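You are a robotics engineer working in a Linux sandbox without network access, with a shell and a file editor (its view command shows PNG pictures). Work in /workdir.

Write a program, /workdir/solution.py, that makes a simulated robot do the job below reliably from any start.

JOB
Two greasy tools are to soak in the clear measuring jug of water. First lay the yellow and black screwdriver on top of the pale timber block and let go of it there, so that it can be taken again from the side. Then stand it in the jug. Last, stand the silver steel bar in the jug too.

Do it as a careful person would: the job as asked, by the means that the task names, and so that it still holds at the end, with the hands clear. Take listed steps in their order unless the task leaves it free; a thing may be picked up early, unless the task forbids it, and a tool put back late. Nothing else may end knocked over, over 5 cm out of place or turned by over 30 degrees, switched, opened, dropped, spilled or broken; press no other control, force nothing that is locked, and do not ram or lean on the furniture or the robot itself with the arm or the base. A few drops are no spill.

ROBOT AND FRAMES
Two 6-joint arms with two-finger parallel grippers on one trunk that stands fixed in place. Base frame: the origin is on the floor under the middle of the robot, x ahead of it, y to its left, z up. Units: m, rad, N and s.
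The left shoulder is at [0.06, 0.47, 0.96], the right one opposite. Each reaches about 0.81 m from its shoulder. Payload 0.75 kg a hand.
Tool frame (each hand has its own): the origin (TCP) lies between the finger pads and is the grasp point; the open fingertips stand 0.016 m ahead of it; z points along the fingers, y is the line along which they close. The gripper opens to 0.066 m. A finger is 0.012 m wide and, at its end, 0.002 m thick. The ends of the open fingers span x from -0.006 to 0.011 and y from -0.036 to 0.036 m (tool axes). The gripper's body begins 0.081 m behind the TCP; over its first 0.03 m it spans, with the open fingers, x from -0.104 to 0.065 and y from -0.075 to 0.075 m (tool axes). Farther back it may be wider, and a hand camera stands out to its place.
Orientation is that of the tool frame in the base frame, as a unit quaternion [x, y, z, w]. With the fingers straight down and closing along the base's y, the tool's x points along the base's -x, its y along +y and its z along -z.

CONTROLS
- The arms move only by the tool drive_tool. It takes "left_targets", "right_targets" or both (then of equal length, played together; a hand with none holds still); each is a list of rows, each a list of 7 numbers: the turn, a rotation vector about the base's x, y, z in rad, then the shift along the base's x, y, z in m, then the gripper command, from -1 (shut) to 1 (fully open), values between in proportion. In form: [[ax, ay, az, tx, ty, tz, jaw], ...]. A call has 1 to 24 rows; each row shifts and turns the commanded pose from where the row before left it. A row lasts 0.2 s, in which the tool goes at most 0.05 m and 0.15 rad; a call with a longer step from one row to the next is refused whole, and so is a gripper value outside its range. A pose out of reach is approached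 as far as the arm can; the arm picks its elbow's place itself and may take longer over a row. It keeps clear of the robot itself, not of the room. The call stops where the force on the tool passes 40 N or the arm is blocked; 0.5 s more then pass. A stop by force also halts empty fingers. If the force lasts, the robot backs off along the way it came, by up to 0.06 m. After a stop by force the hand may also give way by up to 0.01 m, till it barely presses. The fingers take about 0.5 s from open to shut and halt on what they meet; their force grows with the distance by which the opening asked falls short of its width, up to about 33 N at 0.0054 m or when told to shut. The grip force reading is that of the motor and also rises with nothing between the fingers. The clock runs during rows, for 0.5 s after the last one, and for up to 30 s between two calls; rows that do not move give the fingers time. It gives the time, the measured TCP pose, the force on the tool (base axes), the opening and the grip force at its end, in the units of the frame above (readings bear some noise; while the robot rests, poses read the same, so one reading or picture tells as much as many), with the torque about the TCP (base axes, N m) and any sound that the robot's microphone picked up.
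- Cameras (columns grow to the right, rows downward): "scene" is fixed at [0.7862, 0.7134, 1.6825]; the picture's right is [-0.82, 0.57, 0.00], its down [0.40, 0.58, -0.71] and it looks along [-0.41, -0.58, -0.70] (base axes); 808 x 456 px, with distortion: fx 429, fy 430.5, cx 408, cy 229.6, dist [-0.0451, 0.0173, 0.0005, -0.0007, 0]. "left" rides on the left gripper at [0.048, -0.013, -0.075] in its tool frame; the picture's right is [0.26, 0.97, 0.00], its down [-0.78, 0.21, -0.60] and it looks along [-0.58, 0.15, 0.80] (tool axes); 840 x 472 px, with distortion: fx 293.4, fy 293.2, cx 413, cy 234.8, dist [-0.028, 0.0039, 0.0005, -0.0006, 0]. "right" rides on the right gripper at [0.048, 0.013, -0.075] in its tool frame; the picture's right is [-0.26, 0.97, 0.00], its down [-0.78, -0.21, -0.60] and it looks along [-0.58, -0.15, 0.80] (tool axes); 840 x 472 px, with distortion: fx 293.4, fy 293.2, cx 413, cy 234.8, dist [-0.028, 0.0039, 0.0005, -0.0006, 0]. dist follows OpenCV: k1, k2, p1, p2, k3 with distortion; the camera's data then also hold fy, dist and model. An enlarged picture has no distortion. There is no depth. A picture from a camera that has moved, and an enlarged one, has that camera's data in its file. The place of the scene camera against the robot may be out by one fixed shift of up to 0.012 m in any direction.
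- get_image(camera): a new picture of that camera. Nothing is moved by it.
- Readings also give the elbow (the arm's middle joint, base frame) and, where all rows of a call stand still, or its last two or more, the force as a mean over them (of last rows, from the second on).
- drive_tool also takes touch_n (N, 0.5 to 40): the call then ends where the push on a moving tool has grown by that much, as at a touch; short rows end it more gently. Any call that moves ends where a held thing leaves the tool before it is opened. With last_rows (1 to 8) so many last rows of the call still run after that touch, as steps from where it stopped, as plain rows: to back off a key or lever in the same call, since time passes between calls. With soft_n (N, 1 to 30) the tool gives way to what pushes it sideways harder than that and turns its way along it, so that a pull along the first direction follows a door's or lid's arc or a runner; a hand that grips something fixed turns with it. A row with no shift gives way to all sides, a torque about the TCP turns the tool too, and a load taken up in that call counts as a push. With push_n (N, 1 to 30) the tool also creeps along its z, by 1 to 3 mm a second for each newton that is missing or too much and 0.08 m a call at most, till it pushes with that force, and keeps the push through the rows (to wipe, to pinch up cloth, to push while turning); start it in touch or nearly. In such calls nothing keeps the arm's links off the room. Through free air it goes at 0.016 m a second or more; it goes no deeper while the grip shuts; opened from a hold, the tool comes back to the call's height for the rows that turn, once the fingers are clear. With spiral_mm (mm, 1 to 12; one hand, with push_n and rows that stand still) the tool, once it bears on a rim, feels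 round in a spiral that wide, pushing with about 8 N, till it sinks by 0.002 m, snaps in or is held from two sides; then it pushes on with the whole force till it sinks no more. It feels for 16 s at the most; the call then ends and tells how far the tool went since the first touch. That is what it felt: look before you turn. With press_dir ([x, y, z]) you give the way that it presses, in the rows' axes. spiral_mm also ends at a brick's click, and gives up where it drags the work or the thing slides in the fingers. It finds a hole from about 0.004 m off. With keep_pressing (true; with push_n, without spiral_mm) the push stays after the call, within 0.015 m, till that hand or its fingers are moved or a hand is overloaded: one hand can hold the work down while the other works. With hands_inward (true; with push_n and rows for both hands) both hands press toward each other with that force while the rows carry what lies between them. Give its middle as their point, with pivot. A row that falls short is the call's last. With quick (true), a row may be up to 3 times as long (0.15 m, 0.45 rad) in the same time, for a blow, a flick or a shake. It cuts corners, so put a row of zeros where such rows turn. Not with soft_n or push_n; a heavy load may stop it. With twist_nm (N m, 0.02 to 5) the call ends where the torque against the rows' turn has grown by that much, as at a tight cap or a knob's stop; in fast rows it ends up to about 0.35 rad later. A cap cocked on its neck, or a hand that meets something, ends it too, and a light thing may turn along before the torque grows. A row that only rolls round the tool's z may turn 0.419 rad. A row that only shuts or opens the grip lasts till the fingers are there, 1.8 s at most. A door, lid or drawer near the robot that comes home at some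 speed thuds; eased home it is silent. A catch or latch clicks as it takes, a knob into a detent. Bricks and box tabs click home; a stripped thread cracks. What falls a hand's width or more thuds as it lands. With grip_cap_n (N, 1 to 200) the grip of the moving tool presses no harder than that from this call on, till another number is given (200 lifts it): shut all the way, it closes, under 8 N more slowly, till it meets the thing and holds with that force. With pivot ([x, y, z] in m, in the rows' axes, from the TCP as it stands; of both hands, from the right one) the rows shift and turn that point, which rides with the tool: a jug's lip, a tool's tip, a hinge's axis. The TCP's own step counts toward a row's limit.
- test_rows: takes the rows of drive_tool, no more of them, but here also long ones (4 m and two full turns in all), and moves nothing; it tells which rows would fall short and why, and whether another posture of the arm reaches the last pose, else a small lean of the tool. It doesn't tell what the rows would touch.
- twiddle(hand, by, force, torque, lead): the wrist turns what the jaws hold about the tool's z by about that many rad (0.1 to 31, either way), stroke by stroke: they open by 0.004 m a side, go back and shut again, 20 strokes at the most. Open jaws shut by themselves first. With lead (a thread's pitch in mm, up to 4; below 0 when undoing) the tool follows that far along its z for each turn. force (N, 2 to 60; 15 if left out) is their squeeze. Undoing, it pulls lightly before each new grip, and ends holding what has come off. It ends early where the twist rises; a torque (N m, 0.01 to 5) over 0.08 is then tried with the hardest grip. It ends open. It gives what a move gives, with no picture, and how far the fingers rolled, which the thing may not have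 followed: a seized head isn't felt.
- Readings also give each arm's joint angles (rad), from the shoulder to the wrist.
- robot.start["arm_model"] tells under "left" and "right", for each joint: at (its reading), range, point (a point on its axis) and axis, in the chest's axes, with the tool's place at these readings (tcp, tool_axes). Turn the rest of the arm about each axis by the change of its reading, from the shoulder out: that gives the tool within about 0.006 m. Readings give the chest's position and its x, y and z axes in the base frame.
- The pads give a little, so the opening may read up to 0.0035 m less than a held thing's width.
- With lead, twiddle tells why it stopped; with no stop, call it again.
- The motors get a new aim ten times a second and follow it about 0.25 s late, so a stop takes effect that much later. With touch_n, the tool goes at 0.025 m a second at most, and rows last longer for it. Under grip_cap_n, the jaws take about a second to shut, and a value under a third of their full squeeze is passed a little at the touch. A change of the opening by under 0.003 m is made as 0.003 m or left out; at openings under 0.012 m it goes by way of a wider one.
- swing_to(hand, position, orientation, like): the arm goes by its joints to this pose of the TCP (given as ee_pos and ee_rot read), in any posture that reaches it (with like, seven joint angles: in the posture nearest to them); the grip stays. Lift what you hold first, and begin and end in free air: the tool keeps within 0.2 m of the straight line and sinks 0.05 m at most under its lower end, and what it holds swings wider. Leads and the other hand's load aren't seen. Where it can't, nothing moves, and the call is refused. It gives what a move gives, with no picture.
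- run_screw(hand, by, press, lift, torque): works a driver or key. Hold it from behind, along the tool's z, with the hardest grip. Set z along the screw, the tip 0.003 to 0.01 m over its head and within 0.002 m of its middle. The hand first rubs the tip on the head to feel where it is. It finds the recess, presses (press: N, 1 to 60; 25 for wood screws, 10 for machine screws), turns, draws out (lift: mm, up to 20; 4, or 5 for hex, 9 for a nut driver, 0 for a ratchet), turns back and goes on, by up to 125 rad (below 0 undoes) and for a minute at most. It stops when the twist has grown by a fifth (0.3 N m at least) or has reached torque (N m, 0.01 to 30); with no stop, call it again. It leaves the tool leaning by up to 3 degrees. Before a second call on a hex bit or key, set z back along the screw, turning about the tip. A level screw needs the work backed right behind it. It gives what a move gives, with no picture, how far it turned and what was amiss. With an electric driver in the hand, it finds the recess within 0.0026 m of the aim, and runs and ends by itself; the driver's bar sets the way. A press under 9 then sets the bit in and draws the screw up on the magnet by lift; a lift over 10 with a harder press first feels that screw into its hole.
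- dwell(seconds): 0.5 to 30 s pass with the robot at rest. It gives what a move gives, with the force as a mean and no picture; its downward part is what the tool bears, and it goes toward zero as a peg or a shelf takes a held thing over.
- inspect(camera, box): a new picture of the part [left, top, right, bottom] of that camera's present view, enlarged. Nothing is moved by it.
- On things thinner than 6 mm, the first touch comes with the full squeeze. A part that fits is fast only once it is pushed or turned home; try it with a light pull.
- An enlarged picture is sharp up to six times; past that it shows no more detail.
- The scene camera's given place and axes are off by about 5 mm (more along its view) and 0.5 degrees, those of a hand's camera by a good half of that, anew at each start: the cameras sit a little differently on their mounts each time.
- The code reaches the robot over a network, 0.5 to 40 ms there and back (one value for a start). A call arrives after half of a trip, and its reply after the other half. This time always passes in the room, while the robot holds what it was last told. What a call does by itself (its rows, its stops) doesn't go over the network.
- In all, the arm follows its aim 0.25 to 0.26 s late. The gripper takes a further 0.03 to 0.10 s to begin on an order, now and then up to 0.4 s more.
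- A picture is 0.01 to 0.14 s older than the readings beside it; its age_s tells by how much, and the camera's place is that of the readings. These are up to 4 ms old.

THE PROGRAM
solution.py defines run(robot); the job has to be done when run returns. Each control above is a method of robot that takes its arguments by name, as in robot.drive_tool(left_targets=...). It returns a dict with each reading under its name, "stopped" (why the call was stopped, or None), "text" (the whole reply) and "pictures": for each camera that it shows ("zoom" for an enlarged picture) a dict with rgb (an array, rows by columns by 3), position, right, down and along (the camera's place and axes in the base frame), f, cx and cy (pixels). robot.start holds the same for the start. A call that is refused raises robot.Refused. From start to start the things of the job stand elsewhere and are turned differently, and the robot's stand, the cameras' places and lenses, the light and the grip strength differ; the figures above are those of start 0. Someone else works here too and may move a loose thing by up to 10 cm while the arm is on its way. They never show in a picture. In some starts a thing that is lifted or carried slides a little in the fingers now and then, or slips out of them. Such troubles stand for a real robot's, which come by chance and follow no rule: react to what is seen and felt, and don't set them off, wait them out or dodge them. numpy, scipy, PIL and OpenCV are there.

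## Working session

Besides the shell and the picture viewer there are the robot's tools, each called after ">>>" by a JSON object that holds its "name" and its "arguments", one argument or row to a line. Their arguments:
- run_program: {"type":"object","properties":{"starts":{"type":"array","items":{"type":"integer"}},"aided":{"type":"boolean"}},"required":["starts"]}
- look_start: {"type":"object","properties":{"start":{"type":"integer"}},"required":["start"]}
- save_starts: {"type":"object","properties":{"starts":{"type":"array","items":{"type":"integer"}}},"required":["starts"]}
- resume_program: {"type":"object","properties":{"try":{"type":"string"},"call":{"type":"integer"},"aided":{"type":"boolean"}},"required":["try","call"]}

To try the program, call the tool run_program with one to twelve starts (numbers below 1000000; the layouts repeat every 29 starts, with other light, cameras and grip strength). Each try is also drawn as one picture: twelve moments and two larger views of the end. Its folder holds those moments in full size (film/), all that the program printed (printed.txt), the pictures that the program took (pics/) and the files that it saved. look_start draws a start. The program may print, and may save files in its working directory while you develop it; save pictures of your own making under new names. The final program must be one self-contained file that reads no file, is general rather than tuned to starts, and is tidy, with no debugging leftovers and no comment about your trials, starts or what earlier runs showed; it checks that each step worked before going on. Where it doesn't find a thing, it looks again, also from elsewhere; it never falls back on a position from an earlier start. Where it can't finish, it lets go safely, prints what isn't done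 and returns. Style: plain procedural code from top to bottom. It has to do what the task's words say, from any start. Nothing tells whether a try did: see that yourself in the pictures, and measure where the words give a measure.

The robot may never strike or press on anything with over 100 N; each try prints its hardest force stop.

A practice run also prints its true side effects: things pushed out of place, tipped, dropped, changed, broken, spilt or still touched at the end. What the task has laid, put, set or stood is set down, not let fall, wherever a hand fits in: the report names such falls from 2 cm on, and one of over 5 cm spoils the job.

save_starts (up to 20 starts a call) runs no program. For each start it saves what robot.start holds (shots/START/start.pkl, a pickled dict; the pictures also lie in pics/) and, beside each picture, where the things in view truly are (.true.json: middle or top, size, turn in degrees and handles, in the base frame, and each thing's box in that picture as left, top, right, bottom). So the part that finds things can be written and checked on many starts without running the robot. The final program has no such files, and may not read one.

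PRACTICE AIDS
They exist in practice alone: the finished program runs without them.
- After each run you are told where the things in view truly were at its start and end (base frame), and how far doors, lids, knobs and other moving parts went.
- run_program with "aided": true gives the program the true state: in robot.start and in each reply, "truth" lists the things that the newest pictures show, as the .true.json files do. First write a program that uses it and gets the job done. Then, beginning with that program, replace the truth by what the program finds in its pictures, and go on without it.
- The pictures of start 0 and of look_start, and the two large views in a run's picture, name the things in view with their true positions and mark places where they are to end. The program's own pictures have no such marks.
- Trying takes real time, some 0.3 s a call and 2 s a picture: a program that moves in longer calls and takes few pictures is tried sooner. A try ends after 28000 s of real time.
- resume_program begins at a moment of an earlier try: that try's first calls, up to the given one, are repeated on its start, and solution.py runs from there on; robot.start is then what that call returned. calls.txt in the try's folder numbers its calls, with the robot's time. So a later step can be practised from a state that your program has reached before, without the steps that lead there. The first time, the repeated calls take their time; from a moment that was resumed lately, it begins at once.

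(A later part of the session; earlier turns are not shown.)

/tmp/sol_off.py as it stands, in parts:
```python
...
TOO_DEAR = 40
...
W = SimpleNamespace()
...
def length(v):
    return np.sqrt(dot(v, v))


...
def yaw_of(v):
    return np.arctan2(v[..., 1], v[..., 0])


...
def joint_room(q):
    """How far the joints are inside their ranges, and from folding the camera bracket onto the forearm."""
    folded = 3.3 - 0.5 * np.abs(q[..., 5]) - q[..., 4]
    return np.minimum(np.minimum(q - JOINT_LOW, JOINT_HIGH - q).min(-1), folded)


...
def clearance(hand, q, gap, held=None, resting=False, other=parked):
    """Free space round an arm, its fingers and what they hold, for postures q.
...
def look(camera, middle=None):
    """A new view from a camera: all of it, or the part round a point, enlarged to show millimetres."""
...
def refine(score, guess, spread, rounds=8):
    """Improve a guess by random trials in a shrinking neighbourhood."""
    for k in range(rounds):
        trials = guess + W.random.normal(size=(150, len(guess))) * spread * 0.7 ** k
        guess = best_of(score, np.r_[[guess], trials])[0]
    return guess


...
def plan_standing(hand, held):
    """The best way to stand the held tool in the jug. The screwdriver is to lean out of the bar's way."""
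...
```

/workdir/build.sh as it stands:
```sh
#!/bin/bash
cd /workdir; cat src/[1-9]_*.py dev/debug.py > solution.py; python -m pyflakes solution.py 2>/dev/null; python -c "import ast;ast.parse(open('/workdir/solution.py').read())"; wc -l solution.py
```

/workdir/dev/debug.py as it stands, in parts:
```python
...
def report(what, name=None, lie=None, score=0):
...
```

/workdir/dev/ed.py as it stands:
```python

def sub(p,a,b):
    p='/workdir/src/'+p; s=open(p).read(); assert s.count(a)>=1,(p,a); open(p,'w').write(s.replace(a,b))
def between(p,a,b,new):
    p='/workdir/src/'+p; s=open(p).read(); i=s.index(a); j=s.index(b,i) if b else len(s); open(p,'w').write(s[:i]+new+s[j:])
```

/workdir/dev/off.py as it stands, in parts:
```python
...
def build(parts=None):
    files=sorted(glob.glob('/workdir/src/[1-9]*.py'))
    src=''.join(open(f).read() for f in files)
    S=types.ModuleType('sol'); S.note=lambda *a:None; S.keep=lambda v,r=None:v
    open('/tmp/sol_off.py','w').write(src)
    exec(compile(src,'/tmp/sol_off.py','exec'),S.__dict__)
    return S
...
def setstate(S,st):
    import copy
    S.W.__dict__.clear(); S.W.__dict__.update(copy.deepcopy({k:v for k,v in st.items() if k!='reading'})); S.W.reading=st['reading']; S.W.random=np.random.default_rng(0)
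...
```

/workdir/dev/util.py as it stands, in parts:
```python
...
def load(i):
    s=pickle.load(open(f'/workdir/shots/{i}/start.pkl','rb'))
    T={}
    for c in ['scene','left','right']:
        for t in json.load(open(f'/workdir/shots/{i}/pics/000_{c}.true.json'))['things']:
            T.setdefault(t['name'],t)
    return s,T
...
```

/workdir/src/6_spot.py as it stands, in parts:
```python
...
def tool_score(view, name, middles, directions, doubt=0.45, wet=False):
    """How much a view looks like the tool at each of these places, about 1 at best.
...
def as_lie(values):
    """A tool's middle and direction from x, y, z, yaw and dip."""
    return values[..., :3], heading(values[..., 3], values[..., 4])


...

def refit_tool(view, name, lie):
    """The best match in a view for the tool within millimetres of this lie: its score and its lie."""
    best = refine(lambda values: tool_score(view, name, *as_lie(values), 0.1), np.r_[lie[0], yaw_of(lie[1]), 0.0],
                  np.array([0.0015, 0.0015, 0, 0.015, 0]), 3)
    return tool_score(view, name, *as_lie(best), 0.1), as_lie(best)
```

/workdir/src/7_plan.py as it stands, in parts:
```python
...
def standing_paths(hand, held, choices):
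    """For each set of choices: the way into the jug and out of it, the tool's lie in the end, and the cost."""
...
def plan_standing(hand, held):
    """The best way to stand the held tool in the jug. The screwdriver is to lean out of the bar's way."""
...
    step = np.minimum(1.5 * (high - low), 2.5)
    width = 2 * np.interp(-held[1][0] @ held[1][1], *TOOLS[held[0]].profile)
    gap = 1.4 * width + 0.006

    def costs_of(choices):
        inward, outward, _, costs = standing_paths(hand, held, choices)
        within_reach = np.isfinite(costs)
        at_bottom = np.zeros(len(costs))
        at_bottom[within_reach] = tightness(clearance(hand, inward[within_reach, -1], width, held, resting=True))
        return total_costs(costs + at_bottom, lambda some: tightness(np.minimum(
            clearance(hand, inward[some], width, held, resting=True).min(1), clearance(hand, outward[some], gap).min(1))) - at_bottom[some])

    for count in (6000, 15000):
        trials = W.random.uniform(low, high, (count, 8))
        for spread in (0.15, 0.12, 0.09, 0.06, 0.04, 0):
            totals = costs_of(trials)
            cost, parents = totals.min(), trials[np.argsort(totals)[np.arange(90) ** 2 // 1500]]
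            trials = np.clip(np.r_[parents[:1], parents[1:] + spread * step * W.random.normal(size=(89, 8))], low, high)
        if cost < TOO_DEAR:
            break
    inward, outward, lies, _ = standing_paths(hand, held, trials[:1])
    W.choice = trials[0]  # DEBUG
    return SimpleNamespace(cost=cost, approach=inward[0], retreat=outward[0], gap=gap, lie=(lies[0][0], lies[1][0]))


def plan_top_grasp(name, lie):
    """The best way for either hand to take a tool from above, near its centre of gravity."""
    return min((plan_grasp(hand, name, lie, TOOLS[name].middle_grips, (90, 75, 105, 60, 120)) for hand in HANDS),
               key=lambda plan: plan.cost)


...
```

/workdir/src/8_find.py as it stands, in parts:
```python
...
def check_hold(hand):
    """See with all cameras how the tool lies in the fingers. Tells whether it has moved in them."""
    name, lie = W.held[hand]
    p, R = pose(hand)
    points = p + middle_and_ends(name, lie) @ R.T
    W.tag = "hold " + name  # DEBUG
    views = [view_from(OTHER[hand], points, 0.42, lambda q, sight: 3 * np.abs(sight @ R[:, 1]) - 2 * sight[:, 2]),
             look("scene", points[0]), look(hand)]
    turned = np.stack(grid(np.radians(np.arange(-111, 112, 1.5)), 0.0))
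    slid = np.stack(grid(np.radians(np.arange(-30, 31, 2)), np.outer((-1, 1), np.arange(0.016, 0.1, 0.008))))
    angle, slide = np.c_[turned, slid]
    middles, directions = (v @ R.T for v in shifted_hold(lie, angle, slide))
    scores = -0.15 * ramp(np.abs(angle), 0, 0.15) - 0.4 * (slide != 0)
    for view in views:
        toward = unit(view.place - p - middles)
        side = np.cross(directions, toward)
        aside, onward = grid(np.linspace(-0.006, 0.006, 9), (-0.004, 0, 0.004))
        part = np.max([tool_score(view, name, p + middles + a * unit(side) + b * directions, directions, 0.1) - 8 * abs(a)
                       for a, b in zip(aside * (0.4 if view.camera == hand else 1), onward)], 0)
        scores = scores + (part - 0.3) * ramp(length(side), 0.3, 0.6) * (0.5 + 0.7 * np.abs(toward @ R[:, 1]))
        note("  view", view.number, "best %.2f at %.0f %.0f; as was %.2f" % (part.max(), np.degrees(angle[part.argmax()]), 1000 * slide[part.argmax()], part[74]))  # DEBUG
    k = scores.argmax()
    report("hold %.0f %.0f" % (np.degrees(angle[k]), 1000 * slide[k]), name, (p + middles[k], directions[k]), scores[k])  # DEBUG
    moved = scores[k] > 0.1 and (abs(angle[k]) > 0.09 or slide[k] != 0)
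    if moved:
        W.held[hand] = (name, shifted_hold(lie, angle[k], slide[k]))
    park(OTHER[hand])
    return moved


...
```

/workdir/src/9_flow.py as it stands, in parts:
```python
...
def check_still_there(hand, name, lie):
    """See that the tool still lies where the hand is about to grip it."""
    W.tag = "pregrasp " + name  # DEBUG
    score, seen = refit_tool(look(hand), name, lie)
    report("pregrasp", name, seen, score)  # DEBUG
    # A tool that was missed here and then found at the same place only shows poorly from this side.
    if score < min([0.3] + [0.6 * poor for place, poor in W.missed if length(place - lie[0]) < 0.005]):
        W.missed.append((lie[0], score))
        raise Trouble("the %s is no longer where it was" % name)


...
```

View /workdir/pics/a.png

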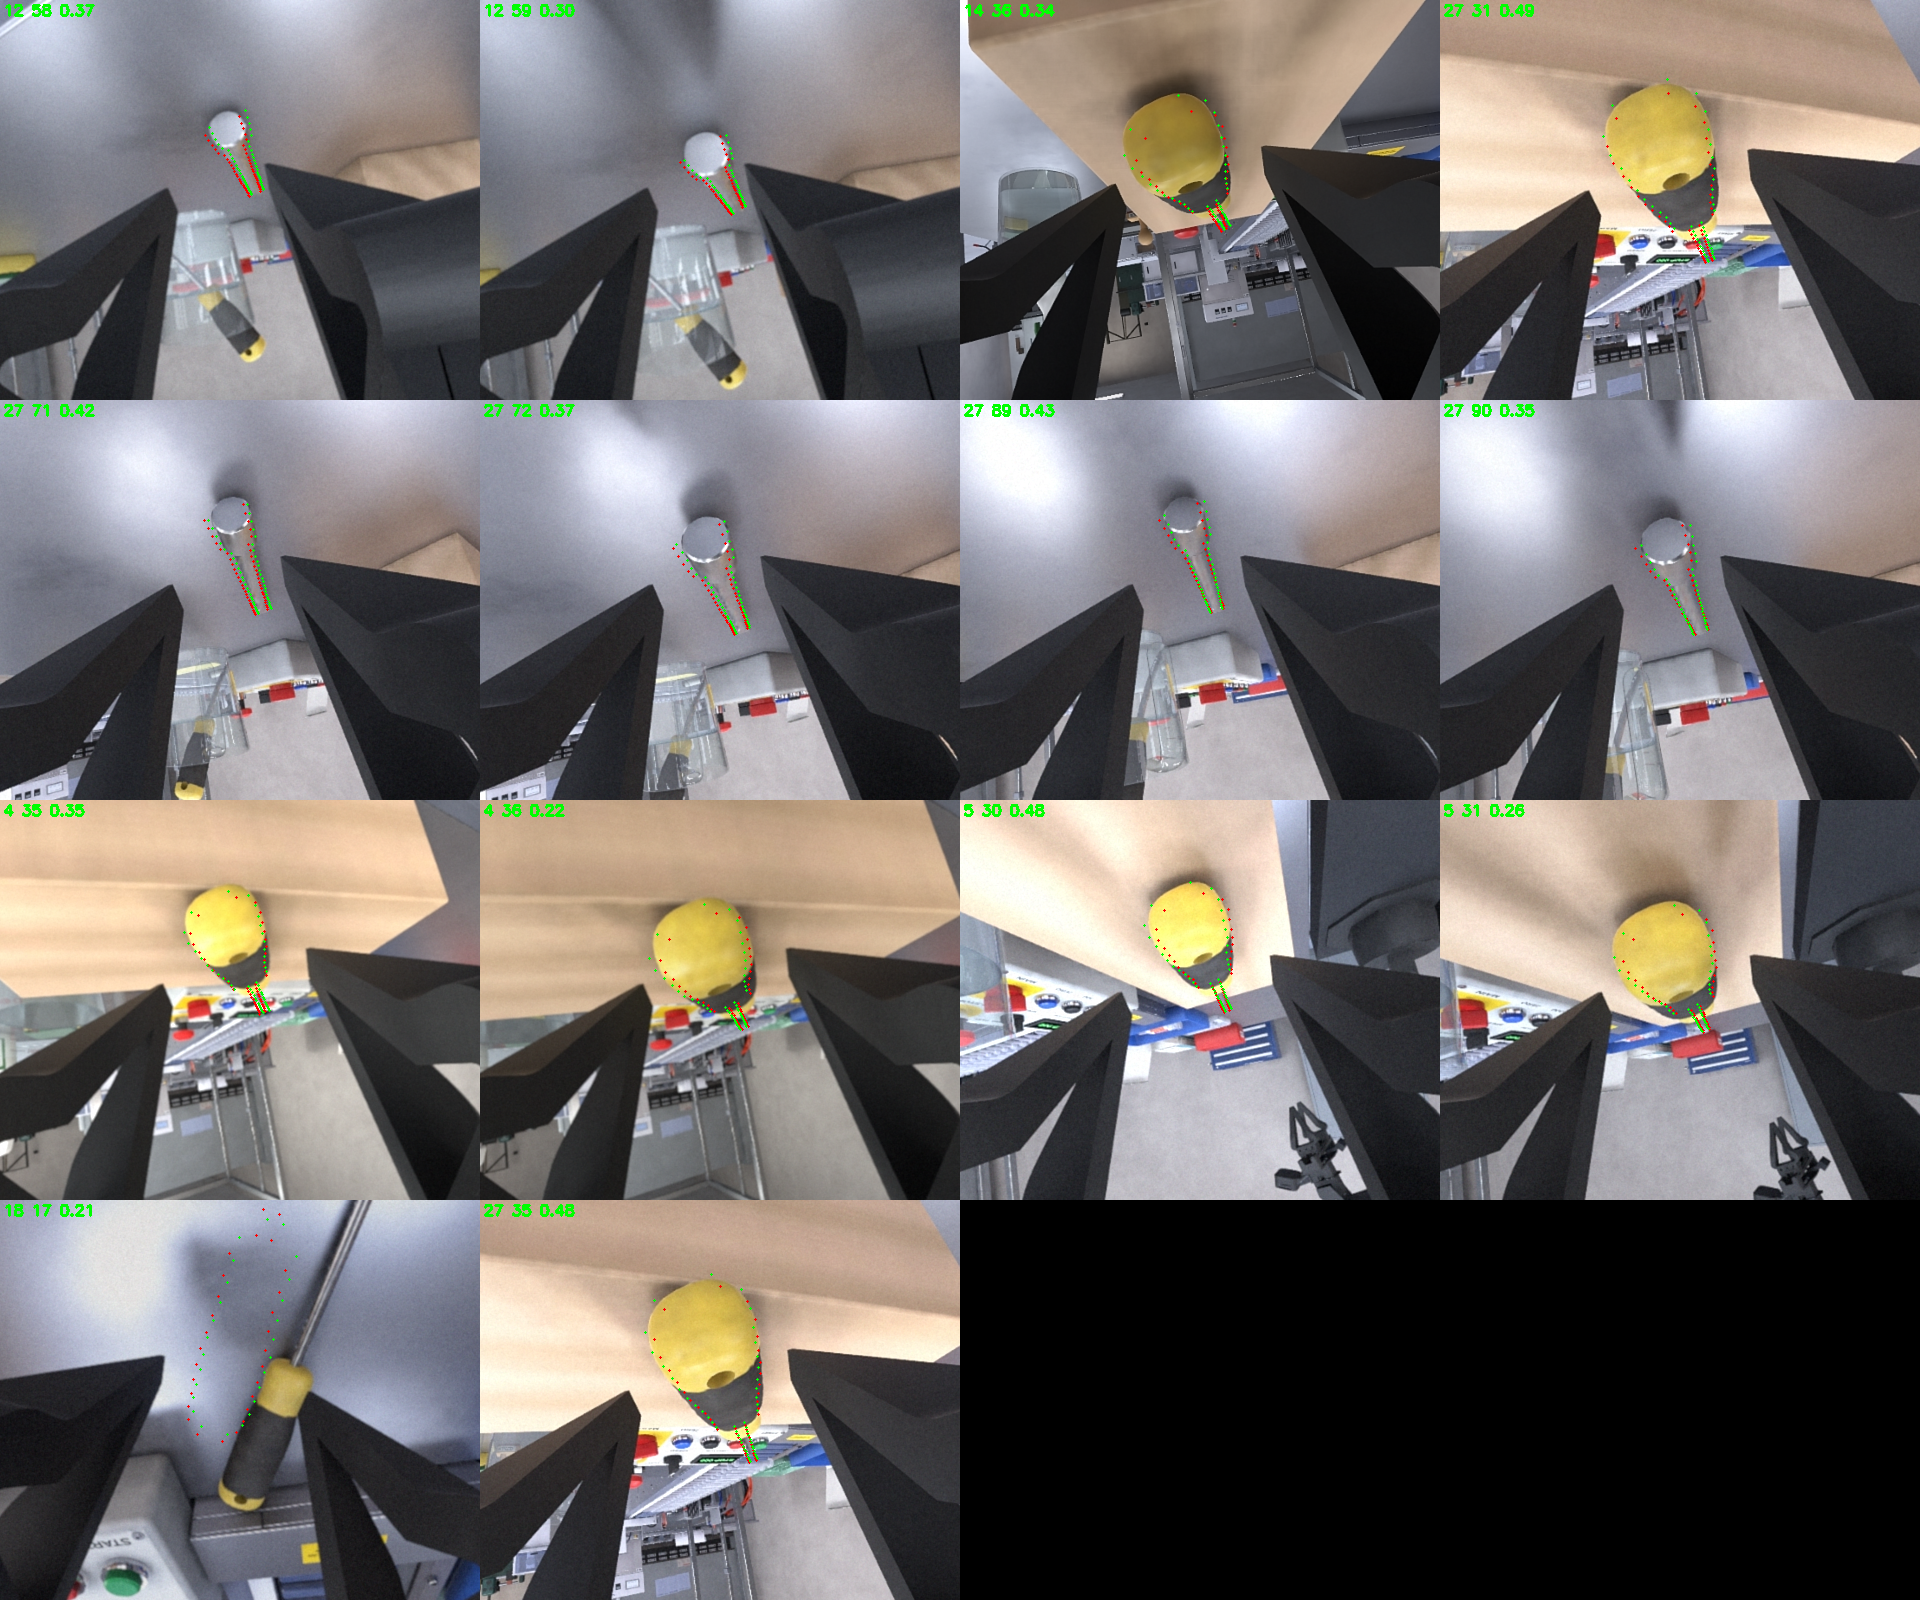

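```bash
cd /workdir/dev && cat > /tmp/e7.py <<'EOF'
from ed import *
between('9_flow.py','    score, seen = refit_tool(look(hand)','        W.missed.append','''    score = score_near(look(hand), name, lie, 0.1)
    report("pregrasp", name, lie, score)  # DEBUG
    if score < 0.3:
        score = max(score, score_near(look("scene", lie[0]), name, lie, 0.45) - 0.15)
        report("pregrasp scene", name, lie, score)  # DEBUG
    # A tool that was missed here and then found at the same place only shows poorly from this side.
    if score < min([0.3] + [0.6 * poor for place, poor in W.missed if length(place - lie[0]) < 0.005]):
''')
between('6_spot.py','def refit_tool(',None,'''def score_near(view, name, lie, doubt):
    """The best score in a view for the tool within millimetres of this lie."""
    def score(values):
        return tool_score(view, name, *as_lie(values), doubt)

    return score(refine(score, np.r_[lie[0], yaw_of(lie[1]), 0.0], np.array([0.0015, 0.0015, 0, 0.015, 0]), 3))
''')
EOF
PYTHONPATH=. python /tmp/e7.py
cat > t_bind.py <<'EOF'
from off import *
S=build(); W=S.W
def st(run,n):
    v,s=pickle.load(open(f'/workdir/runs/{run}/view{n:03d}.pkl','rb')); setstate(S,s)
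if __name__=='__main__':
  for run,n in (('016_start25',62),('016_start27',62),('016_start27',81),('016_start12',68)):
    st(run,n); held=W.held['right']; print(run,n,held[1],W.tools)
    for k in range(5):
        t=time.time(); p=S.plan_standing('right',held); t=time.time()-t
        def cl(): return (1000*np.r_[S.clearance('right',p.approach,.018,held,resting=True).min(),S.clearance('right',p.approach,.018,None,resting=True).min(),S.clearance('right',p.retreat,p.gap).min()]).round(1)
        a=cl(); T=W.tools; W.tools={}; b=cl(); W.tools=T
        print('  %.1f %.1fs'%(p.cost,t),W.choice,a,'no sd',b,'q3 %.2f room %.2f'%(p.approach[:,2].min(),S.joint_room(p.approach).min()))
EOF
python t_bind.py
```

```text
016_start25 62 (array([-0.043,  0.   ,  0.049]), array([-0.765, -0.   ,  0.644])) {'screwdriver': (array([ 0.583, -0.031,  0.951]), array([ 0.517, -0.058, -0.854]))}
  6.1 1.2s [-1.453  0.011  0.022  0.252  0.012  0.276  0.157  0.008] [6.1 6.1 5. ] no sd [6.1 6.1 5. ] q3 0.79 room 0.27
  6.0 0.4s [-1.229  0.009  0.022  0.224  0.013  0.253  0.609  0.017] [6.3 6.9 5.3] no sd [6.9 6.9 5.7] q3 0.78 room 0.16
  5.9 0.4s [-1.364  0.012  0.022  0.242  0.014  0.289  0.252  0.02 ] [7.  7.  5.8] no sd [7.  7.  5.8] q3 0.80 room 0.28
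  6.7 0.4s [-0.986  0.005  0.022  0.187  0.012  0.199  0.95   0.02 ] [3.5 6.5 4.8] no sd [6.5 6.5 5.5] q3 0.73 room 0.13
  6.3 0.4s [-1.522  0.017  0.018  0.28   0.014  0.402  0.315  0.018] [7.  7.  6.4] no sd [7.  7.  7.1] q3 0.78 room 0.26
016_start27 62 (array([ 0.048, -0.   ,  0.05 ]), array([0.768, 0.   , 0.64 ])) {'screwdriver': (array([ 0.692, -0.131,  0.955]), array([-0.018,  0.447, -0.894]))}
  6.3 0.3s [ 3.558  0.01  -0.019  0.22   0.013 -0.235  0.37   0.013] [4.8 4.8 4.6] no sd [4.8 4.8 5.2] q3 0.73 room 0.07
  45.0 0.7s [ 2.51   0.    -0.002  0.03   0.009 -0.206  0.691  0.02 ] [-0.3 -0.3  0.8] no sd [-0.3 -0.3  0.8] q3 0.80 room 0.23
  6.2 0.8s [ 3.26   0.002 -0.014  0.17   0.014 -0.252  0.335  0.019] [3.3 3.3 4.3] no sd [3.3 3.3 4.3] q3 0.77 room 0.17
  5.9 0.3s [-2.735  0.006 -0.017  0.197  0.014 -0.319  0.204  0.005] [5.1 5.1 5.3] no sd [5.1 5.1 5.7] q3 0.72 room 0.20
  6.3 0.2s [-2.732  0.011 -0.019  0.212  0.014 -0.281  0.575  0.014] [4.9 4.9 5. ] no sd [4.9 4.9 5.2] q3 0.74 room 0.09
016_start27 81 (array([-0.04 ,  0.   ,  0.055]), array([-0.698,  0.   ,  0.716])) {'screwdriver': (array([ 0.692, -0.131,  0.955]), array([-0.018,  0.447, -0.894]))}
  6.8 0.3s [-2.833  0.015 -0.021  0.205  0.014 -0.161  0.121 -0.009] [5.1 5.1 5.6] no sd [5.1 5.1 5.6] q3 0.64 room 0.07
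  6.2 0.3s [ 3.726  0.012 -0.022  0.164  0.013 -0.246  0.271  0.016] [3.9 3.9 3.3] no sd [3.9 3.9 3.3] q3 0.79 room 0.26
  7.1 0.3s [ 3.344  0.009 -0.015  0.186  0.011 -0.335  0.288  0.005] [3.4 3.4 3.7] no sd [3.4 3.4 3.7] q3 0.58 room 0.06
  6.3 0.3s [-2.72   0.008 -0.02   0.196  0.014 -0.189  0.3    0.008] [6.4 6.4 5.7] no sd [6.4 6.4 5.8] q3 0.63 room 0.11
  6.7 0.8s [ 3.854  0.02  -0.022  0.203  0.014 -0.289  0.573  0.02 ] [5.4 5.4 5.2] no sd [5.4 5.4 6.5] q3 0.72 room 0.02
016_start12 68 (array([-0.031,  0.   ,  0.061]), array([-0.582,  0.   ,  0.813])) {'screwdriver': (array([ 0.538, -0.057,  0.952]), array([ 0.493, -0.122, -0.861]))}
  3.9 0.4s [-1.069  0.     0.022  0.21   0.009  0.284  0.299  0.018] [ 9.6 13.7  9.6] no sd [13.7 13.7  9.6] q3 0.82 room 0.24
  3.7 0.4s [-1.063  0.009  0.022  0.15   0.01  -0.504  0.359  0.02 ] [ 9.1  9.1 10.7] no sd [18.2 18.2 14.4] q3 0.78 room 0.26
  4.4 0.4s [-1.413  0.014  0.022  0.238  0.014  0.247  0.341  0.02 ] [ 9.9 14.3 10.6] no sd [14.3 14.3 10.6] q3 0.96 room 0.25
  3.6 0.3s [-1.358  0.013  0.022  0.106  0.013 -0.768  0.27   0.019] [ 9.8 12.1  9.7] no sd [13.5 13.5  9.7] q3 0.83 room 0.31
  4.3 0.4s [-1.492  0.01   0.022  0.248  0.011  0.302  0.259  0.018] [ 9.9 12.3  9.1] no sd [12.3 12.3  9.1] q3 0.93 room 0.31
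```

```bash
cd /workdir/dev && cat > /tmp/e8.py <<'EOF'
from ed import *
sub('7_plan.py','low = np.array([-4, 0.0, -0.022, 0.03, 0.004, -np.pi, 0.0, -0.03])','low = np.array([-4, -0.01, -0.032, 0.03, 0.004, -np.pi, 0.0, -0.03])')
sub('7_plan.py','high = np.array([4, 0.034, 0.022, 0.28, 0.014, np.pi, 1.1, 0.02])','high = np.array([4, 0.034, 0.032, 0.3, 0.015, np.pi, 1.1, 0.02])')
between('7_plan.py','    for count in (6000, 15000):','def plan_top_grasp','''    cost, choice = np.inf, low
    for enough in (3, 4, 6, TOO_DEAR, TOO_DEAR, TOO_DEAR):
        trials = W.random.uniform(low, high, (6000, 8))
        for spread in (0.15, 0.12, 0.1, 0.08, 0.06, 0.04, 0.03, 0):
            totals = costs_of(trials)
            parents = trials[np.argsort(totals)[np.arange(90) ** 2 // 1500]]
            trials = np.clip(np.r_[parents[:1], parents[1:] + spread * step * W.random.normal(size=(89, 8))], low, high)
        if totals.min() < cost:
            cost, choice = totals.min(), parents[0]
        if cost < enough:
            break
    inward, outward, lies, _ = standing_paths(hand, held, choice[None])
    W.choice = choice  # DEBUG
    return SimpleNamespace(cost=cost, approach=inward[0], retreat=outward[0], gap=gap, lie=(lies[0][0], lies[1][0]))


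''')
sub('8_find.py','abs(angle[k]) > 0.09','abs(angle[k]) > 0.12')
EOF
PYTHONPATH=. python /tmp/e8.py; python t_bind.py | cut -c1-140
```

```text
016_start25 62 (array([-0.043,  0.   ,  0.049]), array([-0.765, -0.   ,  0.644])) {'screwdriver': (array([ 0.583, -0.031,  0.951]), array([ 
  5.7 1.5s [-1.18   0.007  0.023  0.214  0.015  0.257  0.459  0.018] [8.  8.6 6.5] no sd [8.6 8.6 6.5] q3 0.74 room 0.18
  5.8 1.4s [ 3.698 -0.006  0.032  0.096  0.015  0.45   0.307  0.013] [3.2 3.2 3.1] no sd [3.2 3.2 3.1] q3 1.08 room 0.35
  5.8 1.5s [-2.592 -0.01   0.032  0.096  0.015  0.488  0.574 -0.03 ] [3.6 3.6 3.5] no sd [3.6 3.6 3.5] q3 1.02 room 0.30
  5.7 1.7s [-2.603 -0.009  0.032  0.093  0.015  0.459  0.33   0.02 ] [3.5 3.5 3.4] no sd [3.5 3.5 3.4] q3 1.06 room 0.36
  5.8 1.9s [-2.832  0.007  0.032  0.178  0.015  0.374  0.3    0.009] [4.2 4.2 4.1] no sd [4.2 4.2 4.1] q3 1.10 room 0.26
016_start27 62 (array([ 0.048, -0.   ,  0.05 ]), array([0.768, 0.   , 0.64 ])) {'screwdriver': (array([ 0.692, -0.131,  0.955]), array([-0.0
  6.1 2.1s [-2.981  0.005 -0.016  0.179  0.015 -0.139  0.236  0.003] [3.7 3.7 4.3] no sd [3.7 3.7 4.6] q3 0.82 room 0.21
  5.9 1.6s [-2.61   0.01  -0.021  0.181  0.015 -0.223  0.248  0.01 ] [4.4 4.4 4.7] no sd [4.4 4.4 4.7] q3 0.86 room 0.18
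  6.1 2.1s [ 3.438  0.005 -0.017  0.191  0.015 -0.281  0.534  0.02 ] [4.7 5.2 5.5] no sd [5.2 5.2 5.9] q3 0.73 room 0.10
  6.2 1.4s [-2.425  0.015 -0.022  0.234  0.014 -0.278  0.356  0.015] [6.1 6.1 6.1] no sd [6.1 6.1 6.9] q3 0.73 room 0.09
  5.9 1.1s [-2.683  0.009 -0.02   0.186  0.015 -0.214  0.256  0.001] [4.3 4.3 5.1] no sd [4.3 4.3 5.1] q3 0.84 room 0.16
016_start27 81 (array([-0.04 ,  0.   ,  0.055]), array([-0.698,  0.   ,  0.716])) {'screwdriver': (array([ 0.692, -0.131,  0.955]), array([-
  6.0 1.5s [-2.599  0.011 -0.022  0.166  0.015 -0.203  0.321  0.012] [5.2 5.2 4.2] no sd [5.2 5.2 4.2] q3 0.78 room 0.13
  5.8 1.1s [ 3.57   0.009 -0.018  0.165  0.014 -0.317  0.281  0.02 ] [5.3 5.3 5.4] no sd [5.3 5.3 5.4] q3 0.70 room 0.18
  5.9 1.2s [ 3.593  0.01  -0.02   0.177  0.014 -0.259  0.331  0.015] [5.9 5.9 5.5] no sd [5.9 5.9 5.5] q3 0.70 room 0.18
  5.7 1.2s [ 3.711  0.011 -0.02   0.166  0.015 -0.265  0.317  0.02 ] [4.7 5.7 4.9] no sd [5.7 5.7 4.9] q3 0.78 room 0.18
  5.8 1.1s [ 3.569  0.007 -0.018  0.149  0.015 -0.258  0.266  0.017] [4.  5.1 4.6] no sd [5.1 5.1 4.6] q3 0.79 room 0.27
016_start12 68 (array([-0.031,  0.   ,  0.061]), array([-0.582,  0.   ,  0.813])) {'screwdriver': (array([ 0.538, -0.057,  0.952]), array([ 
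  3.3 1.0s [-1.271  0.009  0.026  0.142  0.011 -0.585  0.284  0.018] [10.9 10.9 11.7] no sd [15.6 15.6 11.7] q3 0.80 room 0.28
  3.4 0.9s [-1.173  0.014  0.029  0.149  0.007 -0.506  0.301  0.011] [ 9.8  9.8 10.4] no sd [11.5 15.7 11.7] q3 0.79 room 0.27
  3.2 1.0s [-1.036  0.013  0.028  0.13   0.004 -0.481  0.36   0.02 ] [9.4 9.4 9.5] no sd [13.  14.2  9.5] q3 0.75 room 0.23
  3.3 0.9s [-1.106  0.011  0.03   0.128  0.006 -0.484  0.228  0.015] [10.9 10.9  9.7] no sd [11.3 13.3  9.7] q3 0.75 room 0.23
  3.2 0.9s [-1.064  0.01   0.024  0.135  0.007 -0.534  0.342  0.02 ] [10.3 10.3 11.3] no sd [15.7 15.7 11.3] q3 0.75 room 0.23
```

```bash
cd /workdir && ./build.sh && df -h . | tail -1 && du -sh runs/016_start4
```

```text
1683 solution.py
/dev/vda        252G  4.2G   78G   6% /
86M	runs/016_start4
```

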